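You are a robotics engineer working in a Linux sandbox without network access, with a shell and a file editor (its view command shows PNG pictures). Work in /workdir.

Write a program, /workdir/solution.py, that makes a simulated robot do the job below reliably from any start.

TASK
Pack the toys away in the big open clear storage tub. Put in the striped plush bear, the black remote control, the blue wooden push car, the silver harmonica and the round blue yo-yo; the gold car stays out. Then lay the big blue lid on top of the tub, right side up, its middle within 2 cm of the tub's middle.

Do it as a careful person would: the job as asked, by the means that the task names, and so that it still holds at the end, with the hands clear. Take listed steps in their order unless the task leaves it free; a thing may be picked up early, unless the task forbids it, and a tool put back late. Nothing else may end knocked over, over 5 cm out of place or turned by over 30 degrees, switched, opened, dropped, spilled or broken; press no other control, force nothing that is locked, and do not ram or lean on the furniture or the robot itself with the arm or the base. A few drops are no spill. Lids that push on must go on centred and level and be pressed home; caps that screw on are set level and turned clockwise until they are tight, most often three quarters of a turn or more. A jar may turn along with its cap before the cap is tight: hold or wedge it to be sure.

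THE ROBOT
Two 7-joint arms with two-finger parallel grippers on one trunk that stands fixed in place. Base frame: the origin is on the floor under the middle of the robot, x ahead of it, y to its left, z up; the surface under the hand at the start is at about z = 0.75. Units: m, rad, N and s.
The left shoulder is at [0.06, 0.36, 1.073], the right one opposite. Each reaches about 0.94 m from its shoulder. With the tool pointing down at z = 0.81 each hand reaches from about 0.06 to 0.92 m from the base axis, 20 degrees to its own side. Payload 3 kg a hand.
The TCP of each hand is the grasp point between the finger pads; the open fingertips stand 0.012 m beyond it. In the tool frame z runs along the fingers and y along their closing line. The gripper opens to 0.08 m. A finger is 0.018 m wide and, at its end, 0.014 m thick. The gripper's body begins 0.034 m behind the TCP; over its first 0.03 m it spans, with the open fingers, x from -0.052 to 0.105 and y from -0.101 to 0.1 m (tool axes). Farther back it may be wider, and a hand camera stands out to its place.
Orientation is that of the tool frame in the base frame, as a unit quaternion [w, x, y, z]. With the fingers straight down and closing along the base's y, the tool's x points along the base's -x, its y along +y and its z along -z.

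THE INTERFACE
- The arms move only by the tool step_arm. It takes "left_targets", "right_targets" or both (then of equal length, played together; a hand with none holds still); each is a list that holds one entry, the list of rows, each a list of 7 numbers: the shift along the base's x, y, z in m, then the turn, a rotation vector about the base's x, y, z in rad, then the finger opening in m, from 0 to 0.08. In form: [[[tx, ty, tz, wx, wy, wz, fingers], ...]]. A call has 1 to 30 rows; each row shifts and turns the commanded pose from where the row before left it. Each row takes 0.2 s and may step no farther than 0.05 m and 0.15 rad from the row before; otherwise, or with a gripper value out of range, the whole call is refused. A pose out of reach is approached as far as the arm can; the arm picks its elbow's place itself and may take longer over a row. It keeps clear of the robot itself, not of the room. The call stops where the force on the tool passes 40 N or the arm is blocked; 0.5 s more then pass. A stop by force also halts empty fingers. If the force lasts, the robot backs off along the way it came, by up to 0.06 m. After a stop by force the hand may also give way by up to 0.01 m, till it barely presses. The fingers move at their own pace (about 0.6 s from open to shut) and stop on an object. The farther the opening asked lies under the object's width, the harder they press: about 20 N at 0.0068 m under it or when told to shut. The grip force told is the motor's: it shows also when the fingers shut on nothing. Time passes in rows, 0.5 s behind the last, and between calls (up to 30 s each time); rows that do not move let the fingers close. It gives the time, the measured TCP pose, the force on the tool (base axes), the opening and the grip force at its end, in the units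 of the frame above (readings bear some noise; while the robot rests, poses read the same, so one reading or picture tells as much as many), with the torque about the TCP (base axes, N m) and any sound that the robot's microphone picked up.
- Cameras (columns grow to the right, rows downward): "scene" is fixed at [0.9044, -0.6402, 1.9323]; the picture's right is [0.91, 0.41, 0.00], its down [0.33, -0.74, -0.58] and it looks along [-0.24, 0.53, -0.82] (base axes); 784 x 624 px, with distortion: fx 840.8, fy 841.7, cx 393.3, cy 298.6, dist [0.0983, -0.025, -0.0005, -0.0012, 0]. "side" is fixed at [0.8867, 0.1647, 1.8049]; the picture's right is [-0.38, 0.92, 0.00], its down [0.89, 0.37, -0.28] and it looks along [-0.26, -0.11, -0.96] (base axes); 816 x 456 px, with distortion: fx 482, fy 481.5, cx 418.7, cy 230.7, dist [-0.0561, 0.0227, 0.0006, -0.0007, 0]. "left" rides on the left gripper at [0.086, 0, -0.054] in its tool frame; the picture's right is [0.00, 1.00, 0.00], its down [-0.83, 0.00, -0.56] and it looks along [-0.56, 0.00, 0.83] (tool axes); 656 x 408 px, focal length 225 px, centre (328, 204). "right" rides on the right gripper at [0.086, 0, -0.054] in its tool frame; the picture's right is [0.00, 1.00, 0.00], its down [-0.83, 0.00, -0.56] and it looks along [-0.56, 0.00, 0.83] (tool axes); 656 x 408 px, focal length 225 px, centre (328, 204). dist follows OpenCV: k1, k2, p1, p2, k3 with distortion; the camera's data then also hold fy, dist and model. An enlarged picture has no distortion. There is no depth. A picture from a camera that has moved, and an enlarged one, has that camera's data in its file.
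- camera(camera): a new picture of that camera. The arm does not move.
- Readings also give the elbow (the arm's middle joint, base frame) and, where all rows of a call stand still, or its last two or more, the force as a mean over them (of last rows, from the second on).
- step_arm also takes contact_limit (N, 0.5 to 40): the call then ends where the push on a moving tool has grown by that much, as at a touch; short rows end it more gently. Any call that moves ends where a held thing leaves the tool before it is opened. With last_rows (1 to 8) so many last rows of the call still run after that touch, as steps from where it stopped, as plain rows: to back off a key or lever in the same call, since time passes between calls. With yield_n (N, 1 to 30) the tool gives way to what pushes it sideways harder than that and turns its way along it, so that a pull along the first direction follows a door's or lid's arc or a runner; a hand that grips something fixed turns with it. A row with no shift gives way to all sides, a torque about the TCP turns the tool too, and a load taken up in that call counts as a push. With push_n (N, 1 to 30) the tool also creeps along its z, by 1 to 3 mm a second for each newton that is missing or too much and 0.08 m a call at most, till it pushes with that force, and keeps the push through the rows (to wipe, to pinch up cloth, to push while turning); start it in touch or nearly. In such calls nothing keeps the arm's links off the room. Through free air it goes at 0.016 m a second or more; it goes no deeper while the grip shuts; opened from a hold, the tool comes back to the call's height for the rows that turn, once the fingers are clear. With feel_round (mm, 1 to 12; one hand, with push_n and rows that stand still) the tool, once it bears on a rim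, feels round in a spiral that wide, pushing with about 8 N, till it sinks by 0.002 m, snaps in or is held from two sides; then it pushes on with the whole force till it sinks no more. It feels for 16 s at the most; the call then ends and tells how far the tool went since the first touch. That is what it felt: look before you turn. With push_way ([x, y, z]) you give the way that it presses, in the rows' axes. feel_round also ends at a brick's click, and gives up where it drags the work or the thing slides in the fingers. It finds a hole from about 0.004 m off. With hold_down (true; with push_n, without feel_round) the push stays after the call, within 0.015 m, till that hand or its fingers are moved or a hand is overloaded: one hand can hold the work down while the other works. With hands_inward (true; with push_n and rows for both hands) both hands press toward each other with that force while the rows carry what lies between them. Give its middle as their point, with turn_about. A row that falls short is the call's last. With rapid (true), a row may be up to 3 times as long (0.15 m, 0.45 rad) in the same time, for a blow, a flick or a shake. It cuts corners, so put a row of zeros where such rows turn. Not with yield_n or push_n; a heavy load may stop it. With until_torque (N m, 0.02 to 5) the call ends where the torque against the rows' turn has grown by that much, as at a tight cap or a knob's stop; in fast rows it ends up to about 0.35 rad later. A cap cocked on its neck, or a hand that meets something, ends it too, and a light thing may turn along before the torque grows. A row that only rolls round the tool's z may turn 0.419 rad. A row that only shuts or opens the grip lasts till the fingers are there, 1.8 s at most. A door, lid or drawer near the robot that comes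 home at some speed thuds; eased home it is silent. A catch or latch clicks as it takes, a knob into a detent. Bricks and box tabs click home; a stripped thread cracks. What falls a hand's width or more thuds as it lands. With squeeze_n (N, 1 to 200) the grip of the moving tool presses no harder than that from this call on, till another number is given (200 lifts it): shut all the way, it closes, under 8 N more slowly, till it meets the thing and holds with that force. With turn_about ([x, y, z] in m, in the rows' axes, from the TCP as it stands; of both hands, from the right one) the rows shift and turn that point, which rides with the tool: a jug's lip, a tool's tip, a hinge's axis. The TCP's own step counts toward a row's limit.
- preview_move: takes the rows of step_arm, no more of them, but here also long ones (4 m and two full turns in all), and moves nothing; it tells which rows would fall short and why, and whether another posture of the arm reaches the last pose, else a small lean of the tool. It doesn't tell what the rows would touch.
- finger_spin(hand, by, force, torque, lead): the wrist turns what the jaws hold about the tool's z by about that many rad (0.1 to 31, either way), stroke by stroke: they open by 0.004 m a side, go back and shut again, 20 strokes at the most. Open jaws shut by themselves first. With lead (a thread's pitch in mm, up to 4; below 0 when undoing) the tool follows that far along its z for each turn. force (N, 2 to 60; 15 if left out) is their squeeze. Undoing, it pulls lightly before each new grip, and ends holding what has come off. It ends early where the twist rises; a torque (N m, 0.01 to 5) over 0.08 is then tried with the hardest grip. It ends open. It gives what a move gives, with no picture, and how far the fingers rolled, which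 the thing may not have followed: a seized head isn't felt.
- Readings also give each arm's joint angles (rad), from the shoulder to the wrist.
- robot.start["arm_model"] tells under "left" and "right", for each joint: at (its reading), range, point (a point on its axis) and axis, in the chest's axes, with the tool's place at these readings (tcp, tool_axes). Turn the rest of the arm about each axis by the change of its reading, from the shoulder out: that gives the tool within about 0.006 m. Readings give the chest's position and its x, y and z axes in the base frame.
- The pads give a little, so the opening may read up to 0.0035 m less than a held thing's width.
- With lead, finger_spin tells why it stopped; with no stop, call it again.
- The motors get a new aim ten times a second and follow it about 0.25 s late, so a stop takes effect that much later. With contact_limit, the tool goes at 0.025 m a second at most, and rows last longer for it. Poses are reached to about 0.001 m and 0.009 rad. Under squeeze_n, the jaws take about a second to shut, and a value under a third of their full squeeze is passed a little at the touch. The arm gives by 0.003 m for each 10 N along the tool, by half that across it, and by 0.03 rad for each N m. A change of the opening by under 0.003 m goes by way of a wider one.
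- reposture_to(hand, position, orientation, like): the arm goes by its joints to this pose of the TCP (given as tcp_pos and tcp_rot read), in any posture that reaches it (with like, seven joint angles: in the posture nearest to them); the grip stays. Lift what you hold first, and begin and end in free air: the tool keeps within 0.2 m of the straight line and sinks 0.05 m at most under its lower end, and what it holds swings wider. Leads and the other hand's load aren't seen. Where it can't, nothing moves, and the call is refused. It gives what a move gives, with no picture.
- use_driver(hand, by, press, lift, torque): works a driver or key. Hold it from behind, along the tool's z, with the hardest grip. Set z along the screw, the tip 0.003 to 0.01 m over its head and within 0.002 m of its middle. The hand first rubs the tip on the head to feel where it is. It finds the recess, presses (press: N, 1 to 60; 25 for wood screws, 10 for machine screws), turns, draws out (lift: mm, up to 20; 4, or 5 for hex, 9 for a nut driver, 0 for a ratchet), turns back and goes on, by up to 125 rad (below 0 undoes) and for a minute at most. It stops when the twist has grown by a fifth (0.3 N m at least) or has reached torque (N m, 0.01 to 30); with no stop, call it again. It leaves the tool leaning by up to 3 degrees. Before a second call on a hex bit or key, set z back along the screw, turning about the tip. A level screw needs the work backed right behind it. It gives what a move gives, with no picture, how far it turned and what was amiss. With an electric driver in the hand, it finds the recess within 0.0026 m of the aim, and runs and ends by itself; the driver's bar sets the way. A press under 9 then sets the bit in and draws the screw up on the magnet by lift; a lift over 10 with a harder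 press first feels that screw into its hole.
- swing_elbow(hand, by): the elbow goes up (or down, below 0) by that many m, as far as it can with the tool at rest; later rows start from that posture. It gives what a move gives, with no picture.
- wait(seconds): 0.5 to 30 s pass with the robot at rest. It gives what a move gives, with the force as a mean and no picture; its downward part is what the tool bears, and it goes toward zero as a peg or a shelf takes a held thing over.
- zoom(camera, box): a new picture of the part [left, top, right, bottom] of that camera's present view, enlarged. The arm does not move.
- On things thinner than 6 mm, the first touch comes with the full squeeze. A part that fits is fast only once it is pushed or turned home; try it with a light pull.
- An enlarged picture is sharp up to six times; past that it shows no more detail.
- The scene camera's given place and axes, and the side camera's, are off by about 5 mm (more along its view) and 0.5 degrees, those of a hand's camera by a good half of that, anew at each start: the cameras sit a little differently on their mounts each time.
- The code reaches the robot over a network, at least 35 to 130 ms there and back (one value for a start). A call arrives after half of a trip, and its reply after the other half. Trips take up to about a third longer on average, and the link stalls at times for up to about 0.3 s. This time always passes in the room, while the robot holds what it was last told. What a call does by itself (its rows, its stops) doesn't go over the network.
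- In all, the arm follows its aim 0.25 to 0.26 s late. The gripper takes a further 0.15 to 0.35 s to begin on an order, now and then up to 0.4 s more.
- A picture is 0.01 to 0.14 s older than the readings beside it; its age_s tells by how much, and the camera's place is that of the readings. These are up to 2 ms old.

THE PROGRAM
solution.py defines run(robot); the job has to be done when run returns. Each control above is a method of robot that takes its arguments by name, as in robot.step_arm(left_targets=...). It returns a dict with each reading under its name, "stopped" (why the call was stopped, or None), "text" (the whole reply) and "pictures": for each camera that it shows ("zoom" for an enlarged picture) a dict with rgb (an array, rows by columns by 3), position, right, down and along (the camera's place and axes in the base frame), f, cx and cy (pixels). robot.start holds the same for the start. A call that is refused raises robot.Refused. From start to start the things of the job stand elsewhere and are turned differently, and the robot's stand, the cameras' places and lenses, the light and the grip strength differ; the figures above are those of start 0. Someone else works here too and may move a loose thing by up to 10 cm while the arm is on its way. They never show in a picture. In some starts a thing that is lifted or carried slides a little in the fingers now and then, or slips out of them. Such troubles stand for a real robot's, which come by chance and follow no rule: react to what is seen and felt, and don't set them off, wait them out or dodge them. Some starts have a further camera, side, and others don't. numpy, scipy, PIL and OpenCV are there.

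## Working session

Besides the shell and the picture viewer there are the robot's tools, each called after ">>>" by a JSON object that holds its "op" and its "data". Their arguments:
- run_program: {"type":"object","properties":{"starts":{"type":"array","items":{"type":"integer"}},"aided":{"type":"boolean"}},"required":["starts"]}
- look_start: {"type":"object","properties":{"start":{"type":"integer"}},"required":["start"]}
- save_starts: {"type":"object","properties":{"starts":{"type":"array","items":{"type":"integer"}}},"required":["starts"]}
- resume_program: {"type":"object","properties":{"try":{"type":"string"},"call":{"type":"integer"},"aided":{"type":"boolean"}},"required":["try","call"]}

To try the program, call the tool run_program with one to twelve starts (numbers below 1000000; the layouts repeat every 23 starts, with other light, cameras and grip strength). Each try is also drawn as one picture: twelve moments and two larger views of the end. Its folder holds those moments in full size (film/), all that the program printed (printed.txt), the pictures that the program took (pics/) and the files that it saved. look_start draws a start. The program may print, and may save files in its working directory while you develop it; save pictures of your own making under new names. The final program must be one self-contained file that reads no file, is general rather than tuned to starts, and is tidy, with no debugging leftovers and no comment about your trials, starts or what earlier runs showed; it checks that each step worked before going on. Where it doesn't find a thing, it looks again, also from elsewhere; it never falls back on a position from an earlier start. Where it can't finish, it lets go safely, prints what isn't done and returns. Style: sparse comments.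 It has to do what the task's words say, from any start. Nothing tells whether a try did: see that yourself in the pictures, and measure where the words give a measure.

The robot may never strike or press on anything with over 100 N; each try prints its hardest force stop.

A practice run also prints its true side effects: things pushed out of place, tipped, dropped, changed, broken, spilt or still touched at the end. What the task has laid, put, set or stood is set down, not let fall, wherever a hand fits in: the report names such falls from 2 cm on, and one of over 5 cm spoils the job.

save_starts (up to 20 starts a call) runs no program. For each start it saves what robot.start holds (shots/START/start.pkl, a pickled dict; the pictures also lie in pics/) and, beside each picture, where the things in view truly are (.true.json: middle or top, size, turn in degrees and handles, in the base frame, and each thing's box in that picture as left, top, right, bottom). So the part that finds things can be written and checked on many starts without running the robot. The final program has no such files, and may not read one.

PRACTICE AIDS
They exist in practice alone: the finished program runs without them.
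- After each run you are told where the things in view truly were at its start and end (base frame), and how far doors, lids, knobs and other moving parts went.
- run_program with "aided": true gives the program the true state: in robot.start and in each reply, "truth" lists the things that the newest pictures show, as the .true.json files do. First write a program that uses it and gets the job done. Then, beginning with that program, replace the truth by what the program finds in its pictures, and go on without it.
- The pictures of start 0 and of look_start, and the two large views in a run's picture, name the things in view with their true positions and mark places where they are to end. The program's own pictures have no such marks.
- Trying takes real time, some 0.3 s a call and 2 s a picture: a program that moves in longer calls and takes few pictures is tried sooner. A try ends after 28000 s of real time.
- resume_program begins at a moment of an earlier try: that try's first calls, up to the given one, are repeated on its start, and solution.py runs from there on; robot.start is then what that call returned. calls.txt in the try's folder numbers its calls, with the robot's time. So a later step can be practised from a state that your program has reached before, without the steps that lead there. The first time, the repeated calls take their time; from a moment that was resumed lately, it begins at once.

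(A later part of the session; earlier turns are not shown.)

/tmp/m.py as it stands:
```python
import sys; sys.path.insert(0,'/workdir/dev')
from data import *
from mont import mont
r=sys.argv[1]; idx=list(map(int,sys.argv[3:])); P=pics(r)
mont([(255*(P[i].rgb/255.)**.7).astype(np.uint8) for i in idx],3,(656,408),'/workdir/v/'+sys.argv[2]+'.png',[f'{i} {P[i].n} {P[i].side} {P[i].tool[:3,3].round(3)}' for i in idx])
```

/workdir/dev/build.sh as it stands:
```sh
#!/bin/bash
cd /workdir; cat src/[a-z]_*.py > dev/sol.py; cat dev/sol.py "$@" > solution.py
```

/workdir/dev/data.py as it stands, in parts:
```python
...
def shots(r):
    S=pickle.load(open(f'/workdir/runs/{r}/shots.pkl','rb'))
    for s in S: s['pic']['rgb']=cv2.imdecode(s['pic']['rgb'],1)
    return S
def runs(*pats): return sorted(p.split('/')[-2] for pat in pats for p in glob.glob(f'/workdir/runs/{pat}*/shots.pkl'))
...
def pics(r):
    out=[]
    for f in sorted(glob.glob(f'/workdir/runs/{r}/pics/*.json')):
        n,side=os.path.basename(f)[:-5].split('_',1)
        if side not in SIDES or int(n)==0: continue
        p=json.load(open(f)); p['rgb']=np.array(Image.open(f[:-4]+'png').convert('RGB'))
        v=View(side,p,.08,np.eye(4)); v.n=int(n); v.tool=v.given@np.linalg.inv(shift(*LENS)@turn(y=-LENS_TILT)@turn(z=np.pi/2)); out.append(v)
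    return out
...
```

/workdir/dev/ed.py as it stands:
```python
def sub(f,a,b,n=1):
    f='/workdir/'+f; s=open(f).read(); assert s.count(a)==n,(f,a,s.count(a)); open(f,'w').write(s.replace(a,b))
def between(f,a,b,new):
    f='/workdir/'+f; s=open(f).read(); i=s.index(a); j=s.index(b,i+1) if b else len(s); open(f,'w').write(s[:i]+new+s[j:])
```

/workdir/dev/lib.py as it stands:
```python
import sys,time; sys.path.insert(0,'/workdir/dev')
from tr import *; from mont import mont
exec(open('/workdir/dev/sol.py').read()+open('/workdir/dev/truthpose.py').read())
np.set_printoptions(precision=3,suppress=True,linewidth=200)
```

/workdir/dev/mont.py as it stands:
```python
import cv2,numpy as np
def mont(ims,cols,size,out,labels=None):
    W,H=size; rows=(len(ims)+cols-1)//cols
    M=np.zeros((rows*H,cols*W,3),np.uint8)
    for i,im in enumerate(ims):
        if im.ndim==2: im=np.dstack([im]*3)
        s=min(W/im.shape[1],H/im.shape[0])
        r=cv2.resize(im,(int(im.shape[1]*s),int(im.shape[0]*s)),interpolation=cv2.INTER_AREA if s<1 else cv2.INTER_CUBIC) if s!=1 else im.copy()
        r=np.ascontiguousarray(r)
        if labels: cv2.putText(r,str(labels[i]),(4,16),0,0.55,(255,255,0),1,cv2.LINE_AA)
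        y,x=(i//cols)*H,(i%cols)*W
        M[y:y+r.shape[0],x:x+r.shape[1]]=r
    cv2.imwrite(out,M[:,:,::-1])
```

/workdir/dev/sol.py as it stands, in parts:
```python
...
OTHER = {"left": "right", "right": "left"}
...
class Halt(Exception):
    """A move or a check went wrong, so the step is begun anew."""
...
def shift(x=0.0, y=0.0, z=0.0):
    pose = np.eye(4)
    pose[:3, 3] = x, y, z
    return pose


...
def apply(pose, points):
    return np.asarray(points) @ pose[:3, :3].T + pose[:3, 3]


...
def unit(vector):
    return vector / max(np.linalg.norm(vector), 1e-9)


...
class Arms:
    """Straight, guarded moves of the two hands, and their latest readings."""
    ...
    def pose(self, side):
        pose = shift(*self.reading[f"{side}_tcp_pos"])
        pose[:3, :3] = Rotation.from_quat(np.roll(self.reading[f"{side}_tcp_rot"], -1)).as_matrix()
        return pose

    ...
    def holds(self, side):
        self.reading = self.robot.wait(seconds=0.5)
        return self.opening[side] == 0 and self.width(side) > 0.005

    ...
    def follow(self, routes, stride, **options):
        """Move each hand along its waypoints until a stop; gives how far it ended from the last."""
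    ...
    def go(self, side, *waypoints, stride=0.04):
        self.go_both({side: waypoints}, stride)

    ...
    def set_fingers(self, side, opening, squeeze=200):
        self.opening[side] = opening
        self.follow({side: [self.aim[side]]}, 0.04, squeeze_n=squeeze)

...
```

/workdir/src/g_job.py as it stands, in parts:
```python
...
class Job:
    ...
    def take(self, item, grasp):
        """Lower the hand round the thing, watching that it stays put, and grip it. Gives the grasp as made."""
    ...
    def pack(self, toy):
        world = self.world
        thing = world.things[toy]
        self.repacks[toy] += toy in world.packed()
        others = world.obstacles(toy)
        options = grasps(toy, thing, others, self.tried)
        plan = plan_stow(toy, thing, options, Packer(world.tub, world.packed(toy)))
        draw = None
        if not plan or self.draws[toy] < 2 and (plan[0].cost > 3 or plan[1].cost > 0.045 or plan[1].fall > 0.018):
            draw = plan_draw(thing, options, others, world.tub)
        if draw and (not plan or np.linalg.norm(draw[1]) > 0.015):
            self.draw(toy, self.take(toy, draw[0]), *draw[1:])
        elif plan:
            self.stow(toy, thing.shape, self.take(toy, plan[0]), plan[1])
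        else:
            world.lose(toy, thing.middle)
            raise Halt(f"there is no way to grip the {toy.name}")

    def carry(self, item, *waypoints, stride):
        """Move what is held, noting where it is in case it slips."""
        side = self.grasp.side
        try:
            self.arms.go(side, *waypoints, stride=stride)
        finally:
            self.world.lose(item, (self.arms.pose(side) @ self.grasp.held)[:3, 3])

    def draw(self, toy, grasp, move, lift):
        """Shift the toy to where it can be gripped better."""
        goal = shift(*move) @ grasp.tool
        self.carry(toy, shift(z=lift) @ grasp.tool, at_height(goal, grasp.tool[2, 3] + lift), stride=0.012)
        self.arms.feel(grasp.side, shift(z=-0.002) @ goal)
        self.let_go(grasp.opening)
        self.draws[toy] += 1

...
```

>>> {"op": "resume_program", "data": {"try": "023_start269", "call": 183, "aided": true}}

```text
start 269: the program ran to its end; ended at 431 s after 11 calls; force stops 0; side effects: yoyo is still touched; picture: runs/026_start269/film.png
truly, at the start (base frame, m): striped plush bear middle [0.588, -0.162, 0.78]; clear storage tub middle [0.556, 0.192, 0.804], turned 172.0 degrees; blue wooden push car middle [0.773, 0.149, 0.785], turned 87.0 degrees; black remote control middle [0.756, -0.259, 0.765], turned -6.0 degrees; yo-yo middle [0.896, 0.031, 0.768], turned 78.0 degrees; harmonica middle [0.768, -0.097, 0.76], turned 129.0 degrees; blue tub lid middle [0.37, -0.23, 0.757], turned -90.0 degrees; battery middle [0.56, 0.385, 0.761], turned 3.0 degrees; battery middle [0.56, 0.42, 0.761], turned 0.0 degrees; front push car wheels middle [0.775, 0.187, 0.766], turned to 0.0 degrees (shut 0.0, open 360.0); kitchen scale tare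 button middle [0.729, 0.42, 0.769], slid to -0.0 (shut 0.0, open 0.002); white battery tray middle [0.56, 0.42, 0.757], turned -90.0 degrees; battery middle [0.56, 0.455, 0.761], turned -3.0 degrees; rear push car wheels middle [0.771, 0.111, 0.766], turned to 0.0 degrees (shut 0.0, open 360.0); kitchen scale middle [0.815, 0.475, 0.759], turned -90.0 degrees; surface spray bottle trigger middle [0.844, 0.62, 0.93], turned to -0.0 degrees (shut 0.0, open 20.0)
truly, at the end (base frame, m): striped plush bear middle [0.489, 0.204, 0.785]; clear storage tub middle [0.556, 0.192, 0.804], turned 172.0 degrees; blue wooden push car middle [0.605, 0.196, 0.789], turned 81.0 degrees; black remote control middle [0.562, 0.222, 0.769], turned -97.0 degrees; yo-yo middle [0.896, 0.031, 0.768], turned 78.0 degrees; harmonica middle [0.563, 0.235, 0.795], turned 82.0 degrees; blue tub lid middle [0.37, -0.23, 0.757], turned -90.0 degrees; clear pencil case middle [0.877, -0.187, 0.76], turned -88.0 degrees; clear pencil case lid middle [0.944, -0.184, 0.784], turned to 146.6 degrees (shut 0.0, open 110.0); rear push car wheels middle [0.599, 0.158, 0.77], turned to -2.5 degrees (shut 0.0, open 360.0); front push car wheels middle [0.611, 0.233, 0.77], turned to 0.0 degrees (shut 0.0, open 360.0); rear axle middle [0.663, -0.471, 0.765], turned to -0.0 degrees (shut 0.0, open 360.0); right car door middle [0.721, -0.503, 0.779], turned to 0.0 degrees (shut 0.0, open 60.0); small steel screwdriver middle [0.691, -0.575, 0.754], turned -149.0 degrees; gold toy car middle [0.715, -0.47, 0.781], turned -89.0 degrees; black reverse key middle [0.548, 0.226, 0.77], slid to -0.0 (shut 0.0, open 0.002)
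truly, parts that move: front push car wheels turns from 0 (shut) to 360 (open) degrees: 0 at the start, 0 to 0 on the way, 0 at the end; kitchen scale tare button slides from 0 (shut) to 2 (open) mm: -0 at the start, -0 to -0 on the way, -0 at the end; rear push car wheels turns from 0 (shut) to 360 (open) degrees: 0 at the start, -2.5 to 0 on the way, -2.5 at the end; surface spray bottle trigger turns from 0 (shut) to 20 (open) degrees: -0 at the start, -0 to -0 on the way, -0 at the end; clear pencil case lid turns from 0 (shut) to 110 (open) degrees: 146.6 at the start, 146.6 to 146.6 on the way, 146.6 at the end; rear axle turns from 0 (shut) to 360 (open) degrees: -0 at the start, -0 to -0 on the way, -0 at the end; right car door turns from 0 (shut) to 60 (open) degrees: 0 at the start, 0 to 0 on the way, 0 at the end; black reverse key slides from 0 (shut) to 2 (open) mm: -0 at the start, -0 to -0 on the way, -0 at the end
before t 423.6 w 0.0796 0.0 yoyo [0.896, 0.031, 0.768] 0 in tool [ 5.7 -1.6 19.3] tcp [0.8825 0.0388 0.7808] [0.9, -0.4, 0.3]
shut t 426.4 w 0.0518 6.4 yoyo [0.896, 0.031, 0.768] 0 in tool [ 5.7 -1.6 19.3] tcp [0.8825 0.0388 0.7808] [0.2, 0.5, -0.4]
shut t 427.5 w 0.0518 6.8 yoyo [0.896, 0.031, 0.768] 0 in tool [ 5.7 -1.7 19.3] tcp [0.8825 0.0388 0.7808] [-0.7, -0.1, 0.0]
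shut t 428.6 w 0.0518 6.6 yoyo [0.896, 0.031, 0.768] 0 in tool [ 5.7 -1.7 19.4] tcp [0.8825 0.0388 0.7809] [0.8, 0.2, -0.5]
shut t 429.8 w 0.0518 6.4 yoyo [0.896, 0.031, 0.768] 0 in tool [ 5.7 -1.7 19.3] tcp [0.8825 0.0388 0.7808] [-0.6, 0.3, 0.0]
```

View /workdir/v/cl.png

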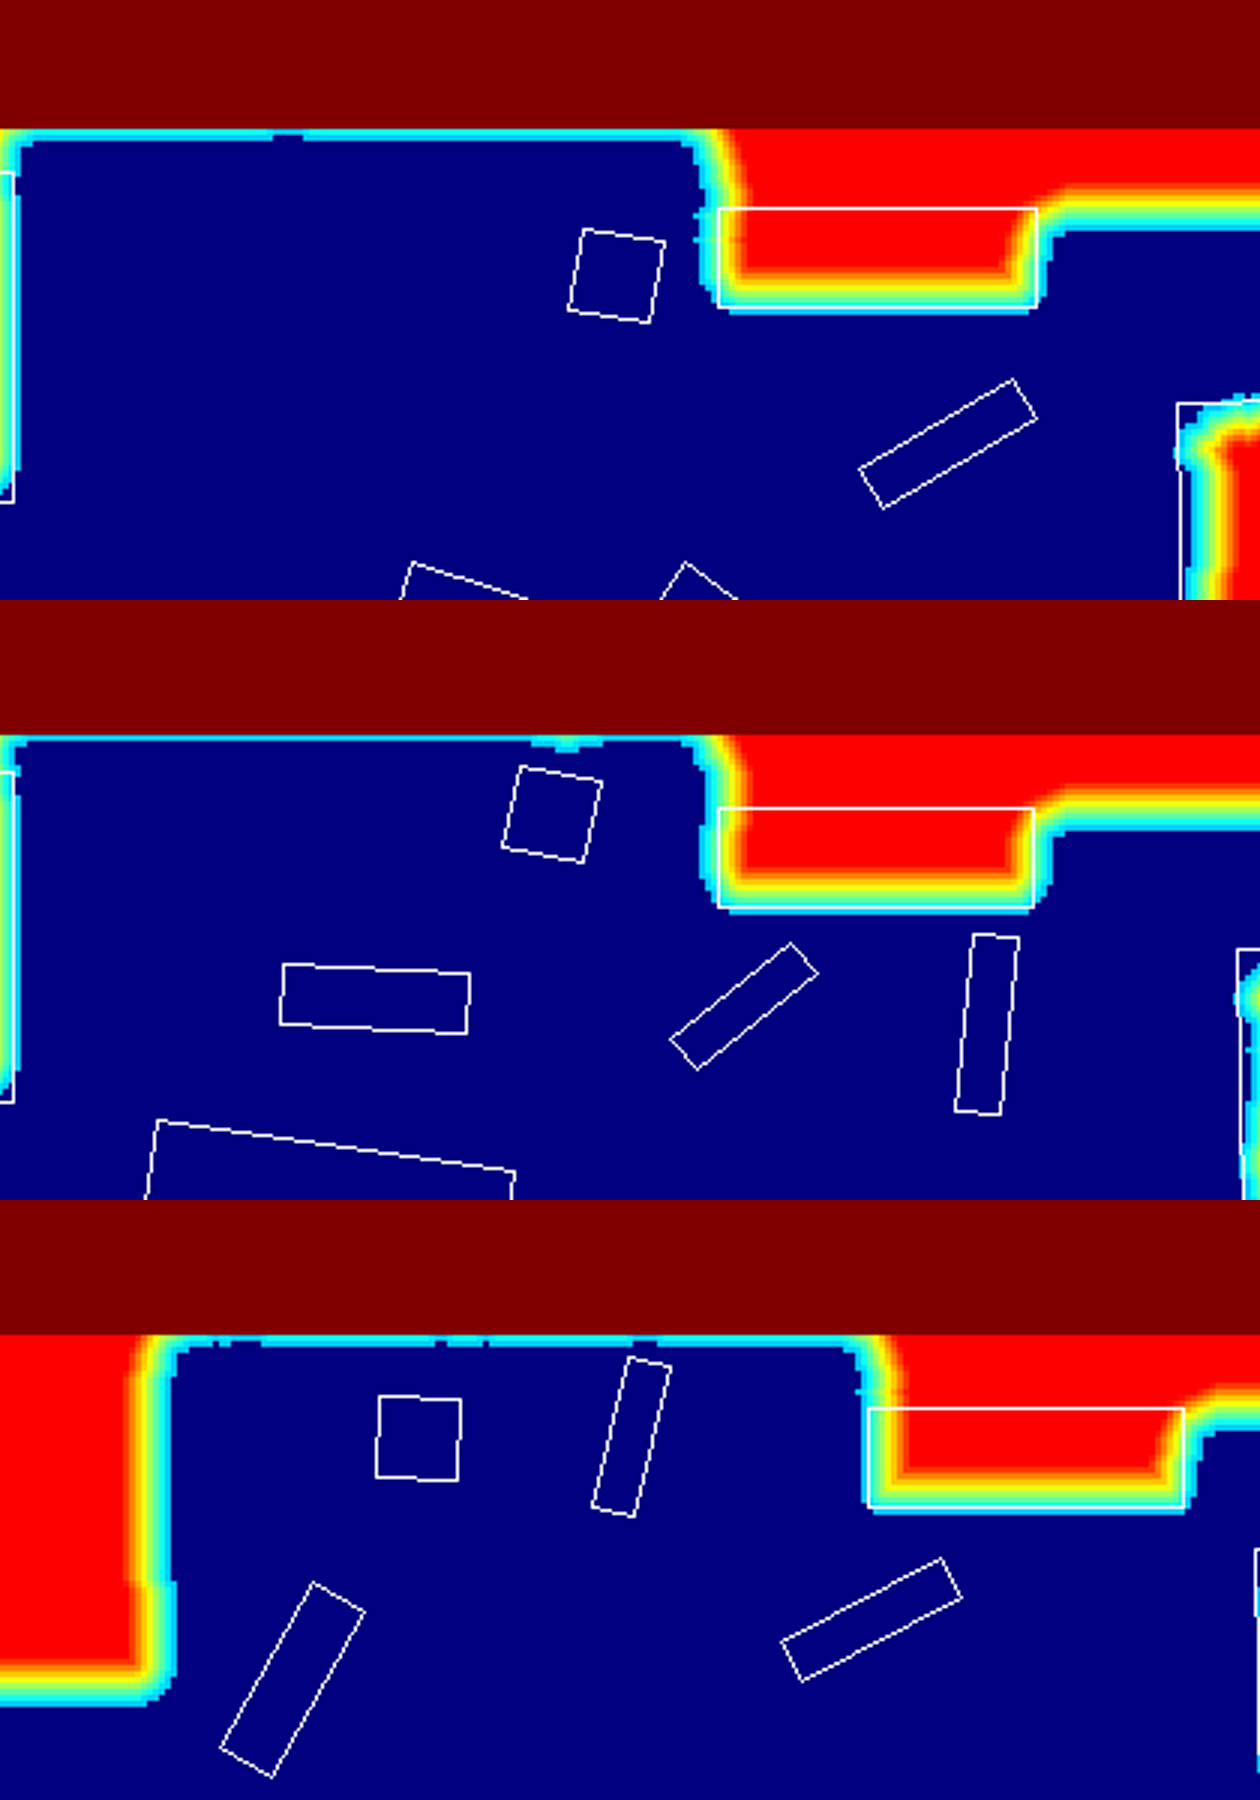

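View /workdir/v/g269.png

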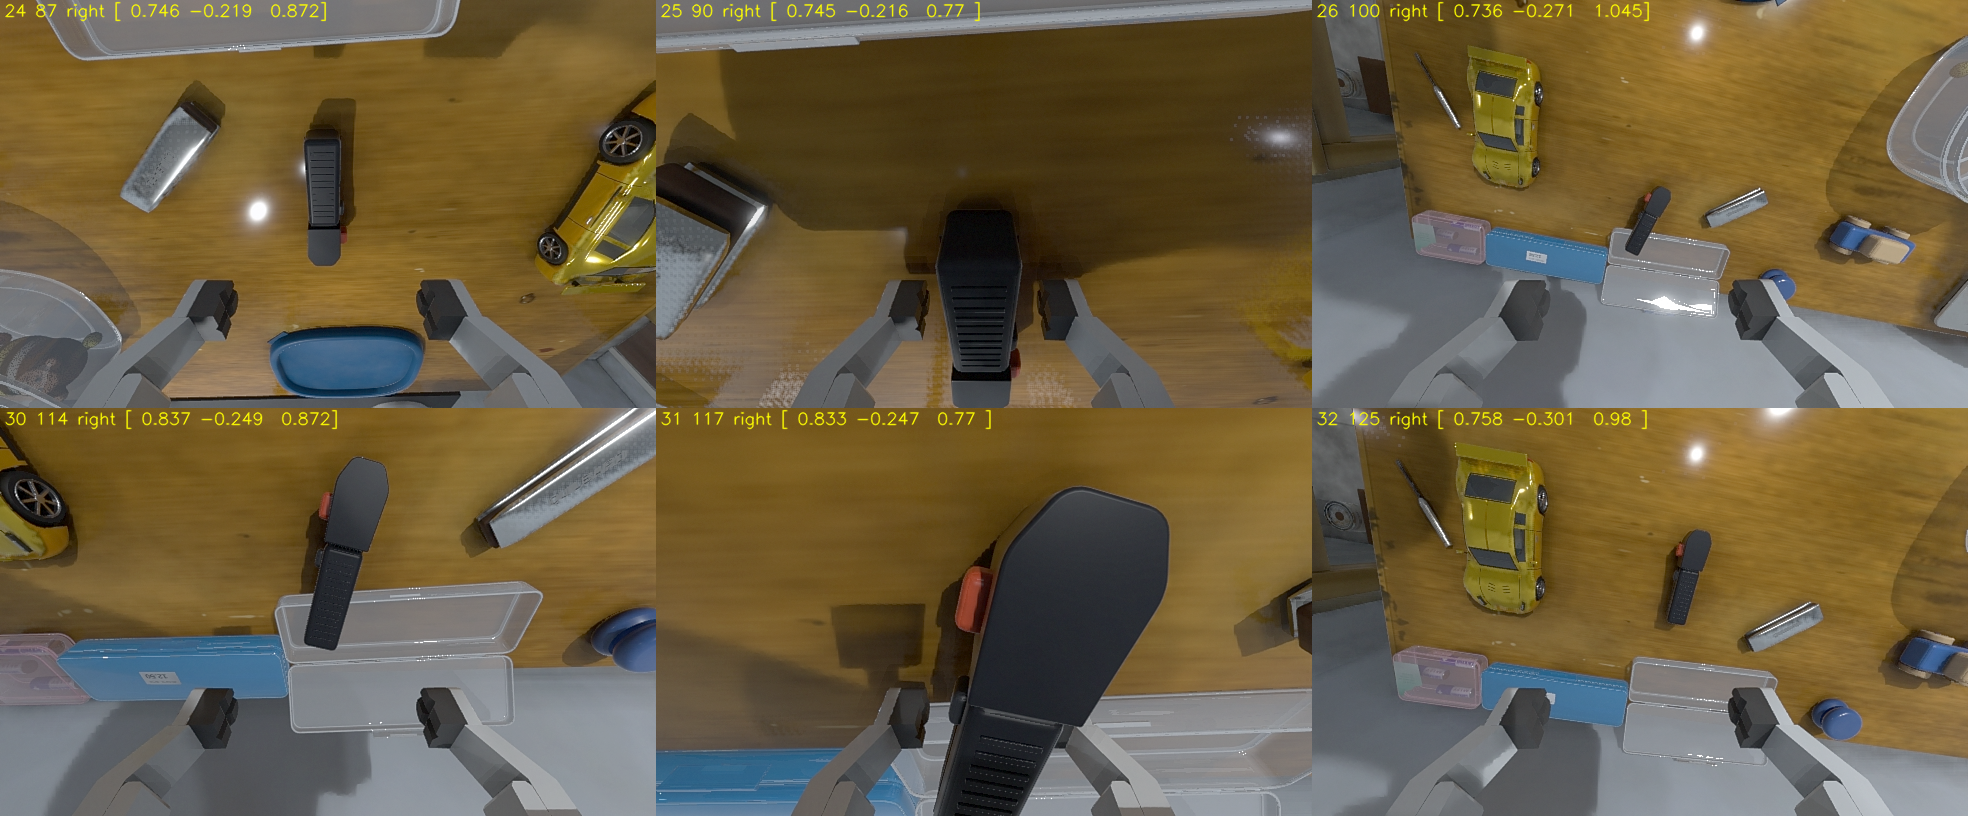

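```bash
cd /workdir && cat > dev/e11.py <<'E'


def run(robot):
    robot.start = robot.wait(seconds=.5); arms = Arms(robot); side = 'left'
    def tell(tag):
        o = robot.camera(camera=side); t = next(t for t in o['truth'] if t['name'] == 'yo-yo'); T = arms.pose(side); o = arms.reading
        print(tag, 't', o['clock'], o['stopped'], 'w', o['left_width'], o['left_gripper_force'], 'yoyo', t['centre'], t['tilt'], 'in tool', (apply(np.linalg.inv(T), t['centre']) * 1000).round(1), 'tcp', T[:3, 3], o['left_contact_force'])
    T = arms.pose(side)
    arms.set_fingers(side, 0.0, 10); tell('shut')
    if SLIDE:
        arms.follow({side: [shift(*-.016 * unit(T[:2, 2])) @ T]}, .006); tell('slid')
        arms.set_fingers(side, .079); arms.follow({side: [T]}, .006); arms.set_fingers(side, 0.0); tell('again')
    arms.follow({side: [shift(z=.031) @ T]}, .012); tell('lifted')
    arms.follow({side: [T]}, .012); arms.set_fingers(side, .079); arms.follow({side: [shift(z=.1) @ T]}, .02)
SLIDE = 0
E
dev/build.sh dev/e11.py
```

```text
(no output)
```

>>> {"op": "resume_program", "data": {"try": "023_start269", "call": 183, "aided": true}}

```text
start 269: the program ran to its end; ended at 434 s after 8 calls; force stops 0; side effects: none; picture: runs/027_start269/film.png
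truly, at the start (base frame, m): striped plush bear middle [0.588, -0.162, 0.78]; clear storage tub middle [0.556, 0.192, 0.804], turned 172.0 degrees; blue wooden push car middle [0.773, 0.149, 0.785], turned 87.0 degrees; black remote control middle [0.756, -0.259, 0.765], turned -6.0 degrees; yo-yo middle [0.896, 0.031, 0.768], turned 78.0 degrees; harmonica middle [0.768, -0.097, 0.76], turned 129.0 degrees; blue tub lid middle [0.37, -0.23, 0.757], turned -90.0 degrees; battery middle [0.56, 0.385, 0.761], turned 3.0 degrees; battery middle [0.56, 0.42, 0.761], turned 0.0 degrees; front push car wheels middle [0.775, 0.187, 0.766], turned to 0.0 degrees (shut 0.0, open 360.0); kitchen scale tare button middle [0.729, 0.42, 0.769], slid to -0.0 (shut 0.0, open 0.002); white battery tray middle [0.56, 0.42, 0.757], turned -90.0 degrees; battery middle [0.56, 0.455, 0.761], turned -3.0 degrees; rear push car wheels middle [0.771, 0.111, 0.766], turned to 0.0 degrees (shut 0.0, open 360.0); kitchen scale middle [0.815, 0.475, 0.759], turned -90.0 degrees; surface spray bottle trigger middle [0.844, 0.62, 0.93], turned to -0.0 degrees (shut 0.0, open 20.0)
truly, at the end (base frame, m): striped plush bear middle [0.489, 0.204, 0.785]; clear storage tub middle [0.556, 0.192, 0.804], turned 172.0 degrees; blue wooden push car middle [0.605, 0.196, 0.789], turned 81.0 degrees; black remote control middle [0.562, 0.222, 0.769], turned -97.0 degrees; yo-yo middle [0.911, 0.02, 0.768], turned 88.0 degrees; harmonica middle [0.563, 0.235, 0.795], turned 82.0 degrees; blue tub lid middle [0.37, -0.23, 0.757], turned -90.0 degrees; clear pencil case lid middle [0.944, -0.184, 0.784], turned to 146.6 degrees (shut 0.0, open 110.0); clear pencil case middle [0.877, -0.187,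 0.76], turned -88.0 degrees; rear push car wheels middle [0.599, 0.158, 0.77], turned to -2.5 degrees (shut 0.0, open 360.0); front push car wheels middle [0.611, 0.233, 0.77], turned to 0.0 degrees (shut 0.0, open 360.0); rear axle middle [0.663, -0.471, 0.765], turned to -0.0 degrees (shut 0.0, open 360.0); right car door middle [0.721, -0.503, 0.779], turned to 0.0 degrees (shut 0.0, open 60.0); small steel screwdriver middle [0.691, -0.575, 0.754], turned -149.0 degrees; gold toy car middle [0.715, -0.47, 0.781], turned -89.0 degrees; black reverse key middle [0.548, 0.226, 0.77], slid to -0.0 (shut 0.0, open 0.002)
truly, parts that move: front push car wheels turns from 0 (shut) to 360 (open) degrees: 0 at the start, 0 to 0 on the way, 0 at the end; kitchen scale tare button slides from 0 (shut) to 2 (open) mm: -0 at the start, -0 to -0 on the way, -0 at the end; rear push car wheels turns from 0 (shut) to 360 (open) degrees: 0 at the start, -2.5 to 0 on the way, -2.5 at the end; surface spray bottle trigger turns from 0 (shut) to 20 (open) degrees: -0 at the start, -0 to -0 on the way, -0 at the end; clear pencil case lid turns from 0 (shut) to 110 (open) degrees: 146.6 at the start, 146.6 to 146.6 on the way, 146.6 at the end; rear axle turns from 0 (shut) to 360 (open) degrees: -0 at the start, -0 to -0 on the way, -0 at the end; right car door turns from 0 (shut) to 60 (open) degrees: 0 at the start, 0 to 0 on the way, 0 at the end; black reverse key slides from 0 (shut) to 2 (open) mm: -0 at the start, -0 to -0 on the way, -0 at the end
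shut t 426.4 None w 0.0518 6.4 yoyo [0.896, 0.031, 0.768] 0 in tool [ 5.7 -1.7 19.3] tcp [0.8825 0.0388 0.7808] [0.3, 0.4, -0.4]
lifted t 427.7 stopped in row 4 (left hand): the held thing left the tool; the commanded pose is now the measured one w 0.0414 0.2 yoyo [0.902, 0.023, 0.768] 0 in tool [ 8.6  0.5 31.9] tcp [0.8817 0.0384 0.7891] [-0.5, 0.5, 1.2]
```

```bash
cd /workdir && sed -i 's/^SLIDE = 0/SLIDE = 1/' dev/e11.py && dev/build.sh dev/e11.py
```

```text
(no output)
```

>>> {"op": "resume_program", "data": {"try": "023_start269", "call": 183, "aided": true}}

```text
start 269: the program ran to its end; ended at 442 s after 14 calls; force stops 0; side effects: none; picture: runs/028_start269/film.png
truly, at the start (base frame, m): striped plush bear middle [0.588, -0.162, 0.78]; clear storage tub middle [0.556, 0.192, 0.804], turned 172.0 degrees; blue wooden push car middle [0.773, 0.149, 0.785], turned 87.0 degrees; black remote control middle [0.756, -0.259, 0.765], turned -6.0 degrees; yo-yo middle [0.896, 0.031, 0.768], turned 78.0 degrees; harmonica middle [0.768, -0.097, 0.76], turned 129.0 degrees; blue tub lid middle [0.37, -0.23, 0.757], turned -90.0 degrees; battery middle [0.56, 0.385, 0.761], turned 3.0 degrees; battery middle [0.56, 0.42, 0.761], turned 0.0 degrees; front push car wheels middle [0.775, 0.187, 0.766], turned to 0.0 degrees (shut 0.0, open 360.0); kitchen scale tare button middle [0.729, 0.42, 0.769], slid to -0.0 (shut 0.0, open 0.002); white battery tray middle [0.56, 0.42, 0.757], turned -90.0 degrees; battery middle [0.56, 0.455, 0.761], turned -3.0 degrees; rear push car wheels middle [0.771, 0.111, 0.766], turned to 0.0 degrees (shut 0.0, open 360.0); kitchen scale middle [0.815, 0.475, 0.759], turned -90.0 degrees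; surface spray bottle trigger middle [0.844, 0.62, 0.93], turned to -0.0 degrees (shut 0.0, open 20.0)
truly, at the end (base frame, m): striped plush bear middle [0.489, 0.204, 0.785]; clear storage tub middle [0.556, 0.192, 0.804], turned 172.0 degrees; blue wooden push car middle [0.605, 0.196, 0.789], turned 81.0 degrees; black remote control middle [0.562, 0.222, 0.769], turned -97.0 degrees; yo-yo middle [0.883, 0.037, 0.768], turned 79.0 degrees; harmonica middle [0.563, 0.235, 0.795], turned 82.0 degrees; blue tub lid middle [0.37, -0.23, 0.757], turned -90.0 degrees; clear pencil case lid middle [0.944, -0.184, 0.784], turned to 146.6 degrees (shut 0.0, open 110.0); clear pencil case middle [0.877, -0.187, 0.76], turned -88.0 degrees; rear push car wheels middle [0.599, 0.158, 0.77], turned to -2.5 degrees (shut 0.0, open 360.0); front push car wheels middle [0.611, 0.233, 0.77], turned to 0.0 degrees (shut 0.0, open 360.0); rear axle middle [0.663, -0.471, 0.765], turned to -0.0 degrees (shut 0.0, open 360.0); right car door middle [0.721, -0.503, 0.779], turned to 0.0 degrees (shut 0.0, open 60.0); small steel screwdriver middle [0.691, -0.575, 0.754], turned -149.0 degrees; gold toy car middle [0.715, -0.47, 0.781], turned -89.0 degrees; left car door middle [0.72, -0.436, 0.779], turned to 0.0 degrees (shut 0.0, open 60.0)
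truly, parts that move: front push car wheels turns from 0 (shut) to 360 (open) degrees: 0 at the start, 0 to 0 on the way, 0 at the end; kitchen scale tare button slides from 0 (shut) to 2 (open) mm: -0 at the start, -0 to -0 on the way, -0 at the end; rear push car wheels turns from 0 (shut) to 360 (open) degrees: 0 at the start, -2.5 to 0 on the way, -2.5 at the end; surface spray bottle trigger turns from 0 (shut) to 20 (open) degrees: -0 at the start, -0 to -0 on the way, -0 at the end; clear pencil case lid turns from 0 (shut) to 110 (open) degrees: 146.6 at the start, 146.6 to 146.6 on the way, 146.6 at the end; rear axle turns from 0 (shut) to 360 (open) degrees: -0 at the start, -0 to -0 on the way, -0 at the end; right car door turns from 0 (shut) to 60 (open) degrees: 0 at the start, 0 to 0 on the way, 0 at the end; black reverse key slides from 0 (shut) to 2 (open) mm: -0 at the start, -0 to -0 on the way, -0 at the end
shut t 426.4 None w 0.0518 6.4 yoyo [0.896, 0.031, 0.768] 0 in tool [ 5.7 -1.7 19.3] tcp [0.8825 0.0388 0.7808] [0.3, 0.4, -0.4]
slid t 428.6 None w 0.0512 8.6 yoyo [0.885, 0.04, 0.769] 2 in tool [ 6.7 -1.5 19.6] tcp [0.8706 0.0483 0.7815] [0.3, -1.0, 4.5]
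again t 434.0 None w 0.0524 34.3 yoyo [0.883, 0.037, 0.768] 1 in tool [-5.9 -0.9 10.5] tcp [0.8825 0.0382 0.78  ] [-0.3, -0.2, -0.4]
lifted t 436.2 None w 0.0524 33.6 yoyo [0.883, 0.037, 0.8] 1 in tool [-5.3 -0.8 10.4] tcp [0.8822 0.0384 0.8116] [0.3, -0.4, -0.4]
```

```bash
cd /workdir && cat > /tmp/p.py <<'E'
import sys; sys.path.insert(0,'/workdir/dev')
from ed import *
sub('src/g_job.py','''            self.draw(toy, self.take(toy, draw[0]), *draw[1:])
''','''            grasp = self.take(toy, draw[0])
            if thing.shape.round and grasp.grip.x > 0.008:
                self.deepen(toy, grasp)
            self.draw(toy, grasp, *draw[1:])
''')
sub('src/g_job.py','''    def draw(self, toy, grasp, move, lift):''','''    def deepen(self, toy, grasp):
        """A round thing pinched short of its middle squirts out when lifted, so slide it in and grip it again."""
        arms, side = self.arms, grasp.side
        short = (grasp.tool - grasp.tool @ grasp.held)[:2, 3]
        self.carry(toy, shift(*0.75 * short) @ grasp.tool, stride=0.006)
        arms.set_fingers(side, grasp.opening)
        arms.go(side, grasp.tool, stride=0.006)
        arms.set_fingers(side, 0.0, 20)
        if not arms.holds(side):
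            raise Halt(f"the {toy.name} is not gripped")

    def draw(self, toy, grasp, move, lift):''')
E
python /tmp/p.py; dev/build.sh
python - <<'E'
import sys; sys.path.insert(0,'/workdir/dev')
from data import *
P=pics('023_start247')
C=[l.split() for l in open('/workdir/runs/023_start247/calls.txt')]; cam=[c for c in C if c[3]=='camera']
for i in range(52,len(P)): v=P[i]; print(i,cam[i][:2],v.side,v.tool[:3,3].round(3),v.tool[:3,2].round(2))
E
python /tmp/m.py 023_start247 f247 54 55 58 59 60 66 67 73 79
```

```text
52 ['189', '455.8'] left [0.8   0.132 0.878] [-0. -0. -1.]
53 ['192', '461.6'] left [0.8   0.131 0.778] [ 0. -0. -1.]
54 ['195', '469.6'] left [0.494 0.084 0.918] [-0. -0. -1.]
55 ['202', '485.2'] left [0.498 0.004 0.974] [-0.37  0.23 -0.9 ]
56 ['204', '487.5'] left [0.563 0.104 0.974] [-0.37  0.23 -0.9 ]
57 ['206', '493.3'] left [ 0.49  -0.243  0.867] [-0.01 -0.   -1.  ]
58 ['209', '499.2'] left [ 0.491 -0.241  0.766] [ 0. -0. -1.]
59 ['213', '504.7'] left [ 0.491 -0.241  0.865] [ 0. -0. -1.]
60 ['224', '529.4'] right [ 0.442 -0.279  1.004] [-0.41 -0.16 -0.9 ]
61 ['226', '531.9'] right [ 0.399 -0.168  1.004] [-0.41 -0.16 -0.9 ]
62 ['229', '541.4'] left [0.498 0.005 0.973] [-0.37  0.24 -0.9 ]
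63 ['231', '543.6'] left [0.564 0.107 0.973] [-0.37  0.24 -0.9 ]
64 ['233', '549.6'] left [ 0.478 -0.239  0.866] [-0. -0. -1.]
65 ['236', '555.2'] left [ 0.48  -0.24   0.767] [-0.  0. -1.]
66 ['242', '565.5'] left [ 0.481 -0.241  0.866] [-0. -0. -1.]
67 ['253', '590.6'] right [ 0.43  -0.275  0.974] [-0.41 -0.17 -0.9 ]
68 ['255', '592.9'] right [ 0.384 -0.163  0.974] [-0.41 -0.17 -0.9 ]
69 ['260', '605.1'] left [0.499 0.004 0.975] [-0.37  0.24 -0.9 ]
70 ['264', '610.0'] left [0.563 0.104 0.974] [-0.37  0.24 -0.9 ]
71 ['267', '620.2'] right [ 0.481 -0.239  0.868] [-0. -0. -1.]
72 ['270', '626.1'] right [ 0.483 -0.24   0.766] [-0. -0. -1.]
73 ['278', '640.5'] right [ 0.432 -0.279  1.033] [-0.41 -0.16 -0.9 ]
74 ['280', '642.7'] right [ 0.389 -0.168  1.033] [-0.41 -0.16 -0.9 ]
75 ['285', '654.8'] left [0.499 0.005 0.973] [-0.37  0.24 -0.9 ]
76 ['289', '659.7'] left [0.563 0.104 0.972] [-0.37  0.24 -0.9 ]
77 ['292', '669.0'] right [ 0.384 -0.365  0.867] [-0.  0. -1.]
78 ['295', '674.7'] right [ 0.384 -0.362  0.767] [-0.  0. -1.]
79 ['303', '686.9'] right [ 0.454 -0.279  0.983] [-0.41 -0.15 -0.9 ]
80 ['305', '689.2'] right [ 0.413 -0.167  0.983] [-0.41 -0.15 -0.9 ]
81 ['310', '701.2'] left [0.5   0.004 0.972] [-0.37  0.24 -0.9 ]
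82 ['314', '706.0'] left [0.564 0.105 0.974] [-0.37  0.24 -0.9 ]
83 ['317', '715.5'] right [ 0.383 -0.35   0.866] [ 0.  0. -1.]
84 ['320', '721.9'] right [ 0.383 -0.352  0.766] [-0.01  0.   -1.  ]
85 ['328', '734.7'] right [ 0.451 -0.268  1.032] [-0.41 -0.16 -0.9 ]
86 ['330', '737.1'] right [ 0.405 -0.156  1.033] [-0.41 -0.16 -0.9 ]
87 ['335', '749.0'] left [0.499 0.004 0.974] [-0.37  0.24 -0.9 ]
88 ['339', '753.8'] left [0.564 0.106 0.972] [-0.37  0.24 -0.9 ]
89 ['343', '766.8'] right [ 0.385 -0.372  0.865] [-0.  0. -1.]
90 ['346', '772.6'] right [ 0.382 -0.373  0.766] [-0. -0. -1.]
91 ['353', '789.5'] left [0.474 0.276 1.054] [ 0.05 -0.3  -0.95]
92 ['355', '792.4'] left [0.474 0.276 1.054] [ 0.05 -0.3  -0.95]
93 ['357', '795.3'] left [0.474 0.276 1.055] [ 0.05 -0.3  -0.95]
94 ['361', '801.5'] left [0.474 0.276 1.054] [ 0.05 -0.3  -0.95]
95 ['365', '812.9'] left [0.499 0.003 1.029] [-0.37  0.24 -0.9 ]
96 ['369', '817.5'] left [0.564 0.104 1.03 ] [-0.37  0.24 -0.9 ]
```

View /workdir/v/f247.png

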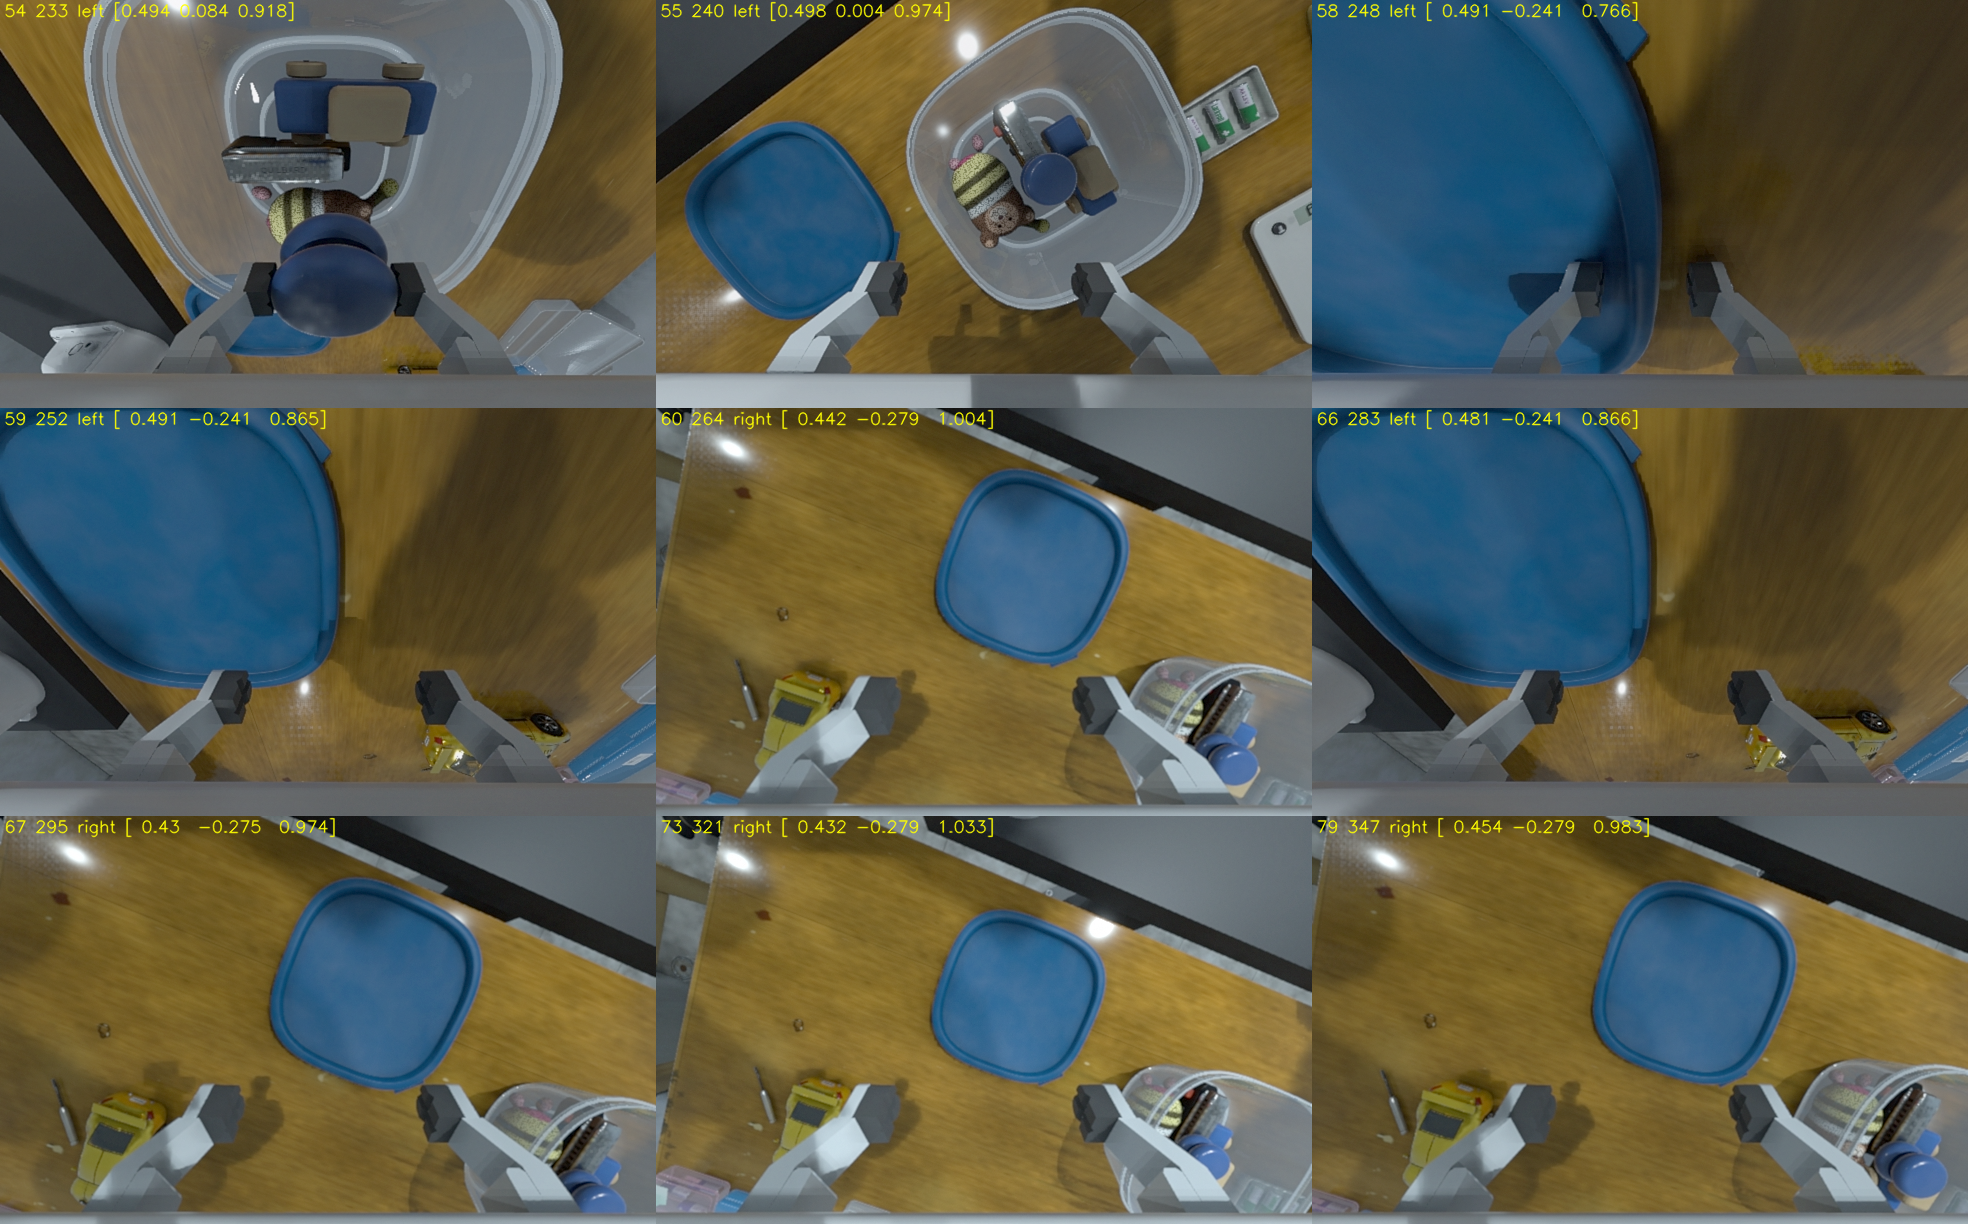

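```bash
cd /workdir && cat > /tmp/d13.py <<'E'
import sys; sys.path.insert(0,'/workdir/dev')
from data import *
for r in runs('013','016','018','020','021','024'):
    S=pickle.load(open(f'/workdir/runs/{r}/shots.pkl','rb'))
    i=[i for i,s in enumerate(S) if s['tag'].endswith('cover')]
    if not i: continue
    s=S[i[0]]; side=OTHER[s['side']]; L=s['last']; g=S[i[0]-1]['last']
    print(r,side,'F',L[side+'_gripper_force'],'w',L[side+'_width'],'tilt',s['truth']['blue tub lid']['tilt'],'z',g[side+'_tcp_pos'][2])
E
python /tmp/d13.py; sed -n 268,276p runs/023_start247/calls.txt
cat > dev/e12.py <<'E'


def run(robot):
    robot.start = robot.wait(seconds=.5); arms = Arms(robot); side = 'right'
    def tell(tag):
        o = robot.camera(camera=side); t = next(t for t in o['truth'] if t['name'] == 'blue tub lid'); T = arms.pose(side); o = arms.reading
        print(tag, o['clock'], (o['stopped'] or '')[:50], 'w', o[side + '_width'], o[side + '_gripper_force'], t['tilt'], 'in tool', (apply(np.linalg.inv(T), t['centre']) * 1000).round(1), 'z', T[2, 3])
    T = arms.pose(side)
    arms.set_fingers(side, 0.0); tell('shut')
    for z in (.01, .02, .03, .045, .06, .08, .1, .12):
        arms.follow({side: [shift(z=z) @ T]}, .008); tell('lifted')
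    for k in range(3): arms.reading = robot.wait(seconds=5); tell('later')
    arms.follow({side: [T]}, .012); arms.set_fingers(side, .04); arms.follow({side: [shift(z=.1) @ T]}, .02)
E
dev/build.sh dev/e12.py
```

```text
013_start71 left F 40.1 w 0.0152 tilt 7 z 0.7667
013_start73 right F 20.5 w 0.0148 tilt 12 z 0.7681
013_start74 right F 27.6 w 0.0151 tilt 13 z 0.7673
013_start75 left F 38.4 w 0.0143 tilt 6 z 0.768
013_start77 right F 34.9 w 0.0145 tilt 12 z 0.7667
013_start78 right F 44.2 w 0.0148 tilt 7 z 0.7676
013_start79 left F 25.9 w 0.0143 tilt 9 z 0.7685
013_start80 left F 42.9 w 0.0155 tilt 7 z 0.8663
013_start84 right F 34.1 w 0.0145 tilt 7 z 0.7681
013_start87 right F 38.6 w 0.0152 tilt 11 z 0.7667
013_start88 right F 27.9 w 0.0148 tilt 9 z 0.768
016_start12 left F 23.2 w 0.0152 tilt 14 z 0.7668
016_start22 left F 37.7 w 0.0151 tilt 10 z 0.7663
016_start45 left F 32.0 w 0.0147 tilt 9 z 0.7678
016_start62 left F 34.6 w 0.0113 tilt 4 z 0.7698
016_start80 left F 43.6 w 0.0148 tilt 7 z 0.8656
016_start84 right F 33.8 w 0.0147 tilt 7 z 0.7674
016_start85 left F 26.6 w 0.0151 tilt 13 z 0.7669
016_start87 right F 39.2 w 0.011 tilt 4 z 0.769
018_start105 right F 34.4 w 0.0152 tilt 10 z 0.7662
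018_start106 left F 33.8 w 0.0115 tilt 4 z 0.7693
018_start107 right F 42.9 w 0.0144 tilt 7 z 0.7674
018_start109 left F 41.6 w 0.0149 tilt 9 z 0.7671
018_start112 right F 22.2 w 0.0119 tilt 7 z 0.7686
018_start113 left F 20.4 w 0.0122 tilt 8 z 0.8644
018_start116 left F 32.8 w 0.0146 tilt 9 z 0.7662
018_start99 left F 32.6 w 0.0151 tilt 8 z 0.767
020_start109 right F 41.2 w 0.0149 tilt 10 z 0.7667
020_start122 right F 30.9 w 0.0151 tilt 12 z 0.7663
020_start131 left F 26.9 w 0.0154 tilt 12 z 0.767
020_start132 left F 40.0 w 0.0148 tilt 9 z 0.8673
020_start137 left F 35.6 w 0.0111 tilt 5 z 0.7678
021_start16 right F 40.9 w 0.0142 tilt 8 z 0.7669
021_start22 left F 37.7 w 0.0151 tilt 10 z 0.7663
021_start8 left F 22.9 w 0.0111 tilt 5 z 0.8285
024_start247 left F 22.8 w 0.012 tilt 5 z 0.8675
024_start249 right F 41.5 w 0.0147 tilt 10 z 0.7672
024_start269 left F 34.2 w 0.0149 tilt 7 z 0.7672
268 621.2 s step_arm
269 626.0 s step_arm
270 626.1 s camera
271 627.3 s step_arm
272 630.9 s step_arm
273 631.9 s wait
274 633.0 s wait
275 634.3 s step_arm
276 636.5 s step_arm
```

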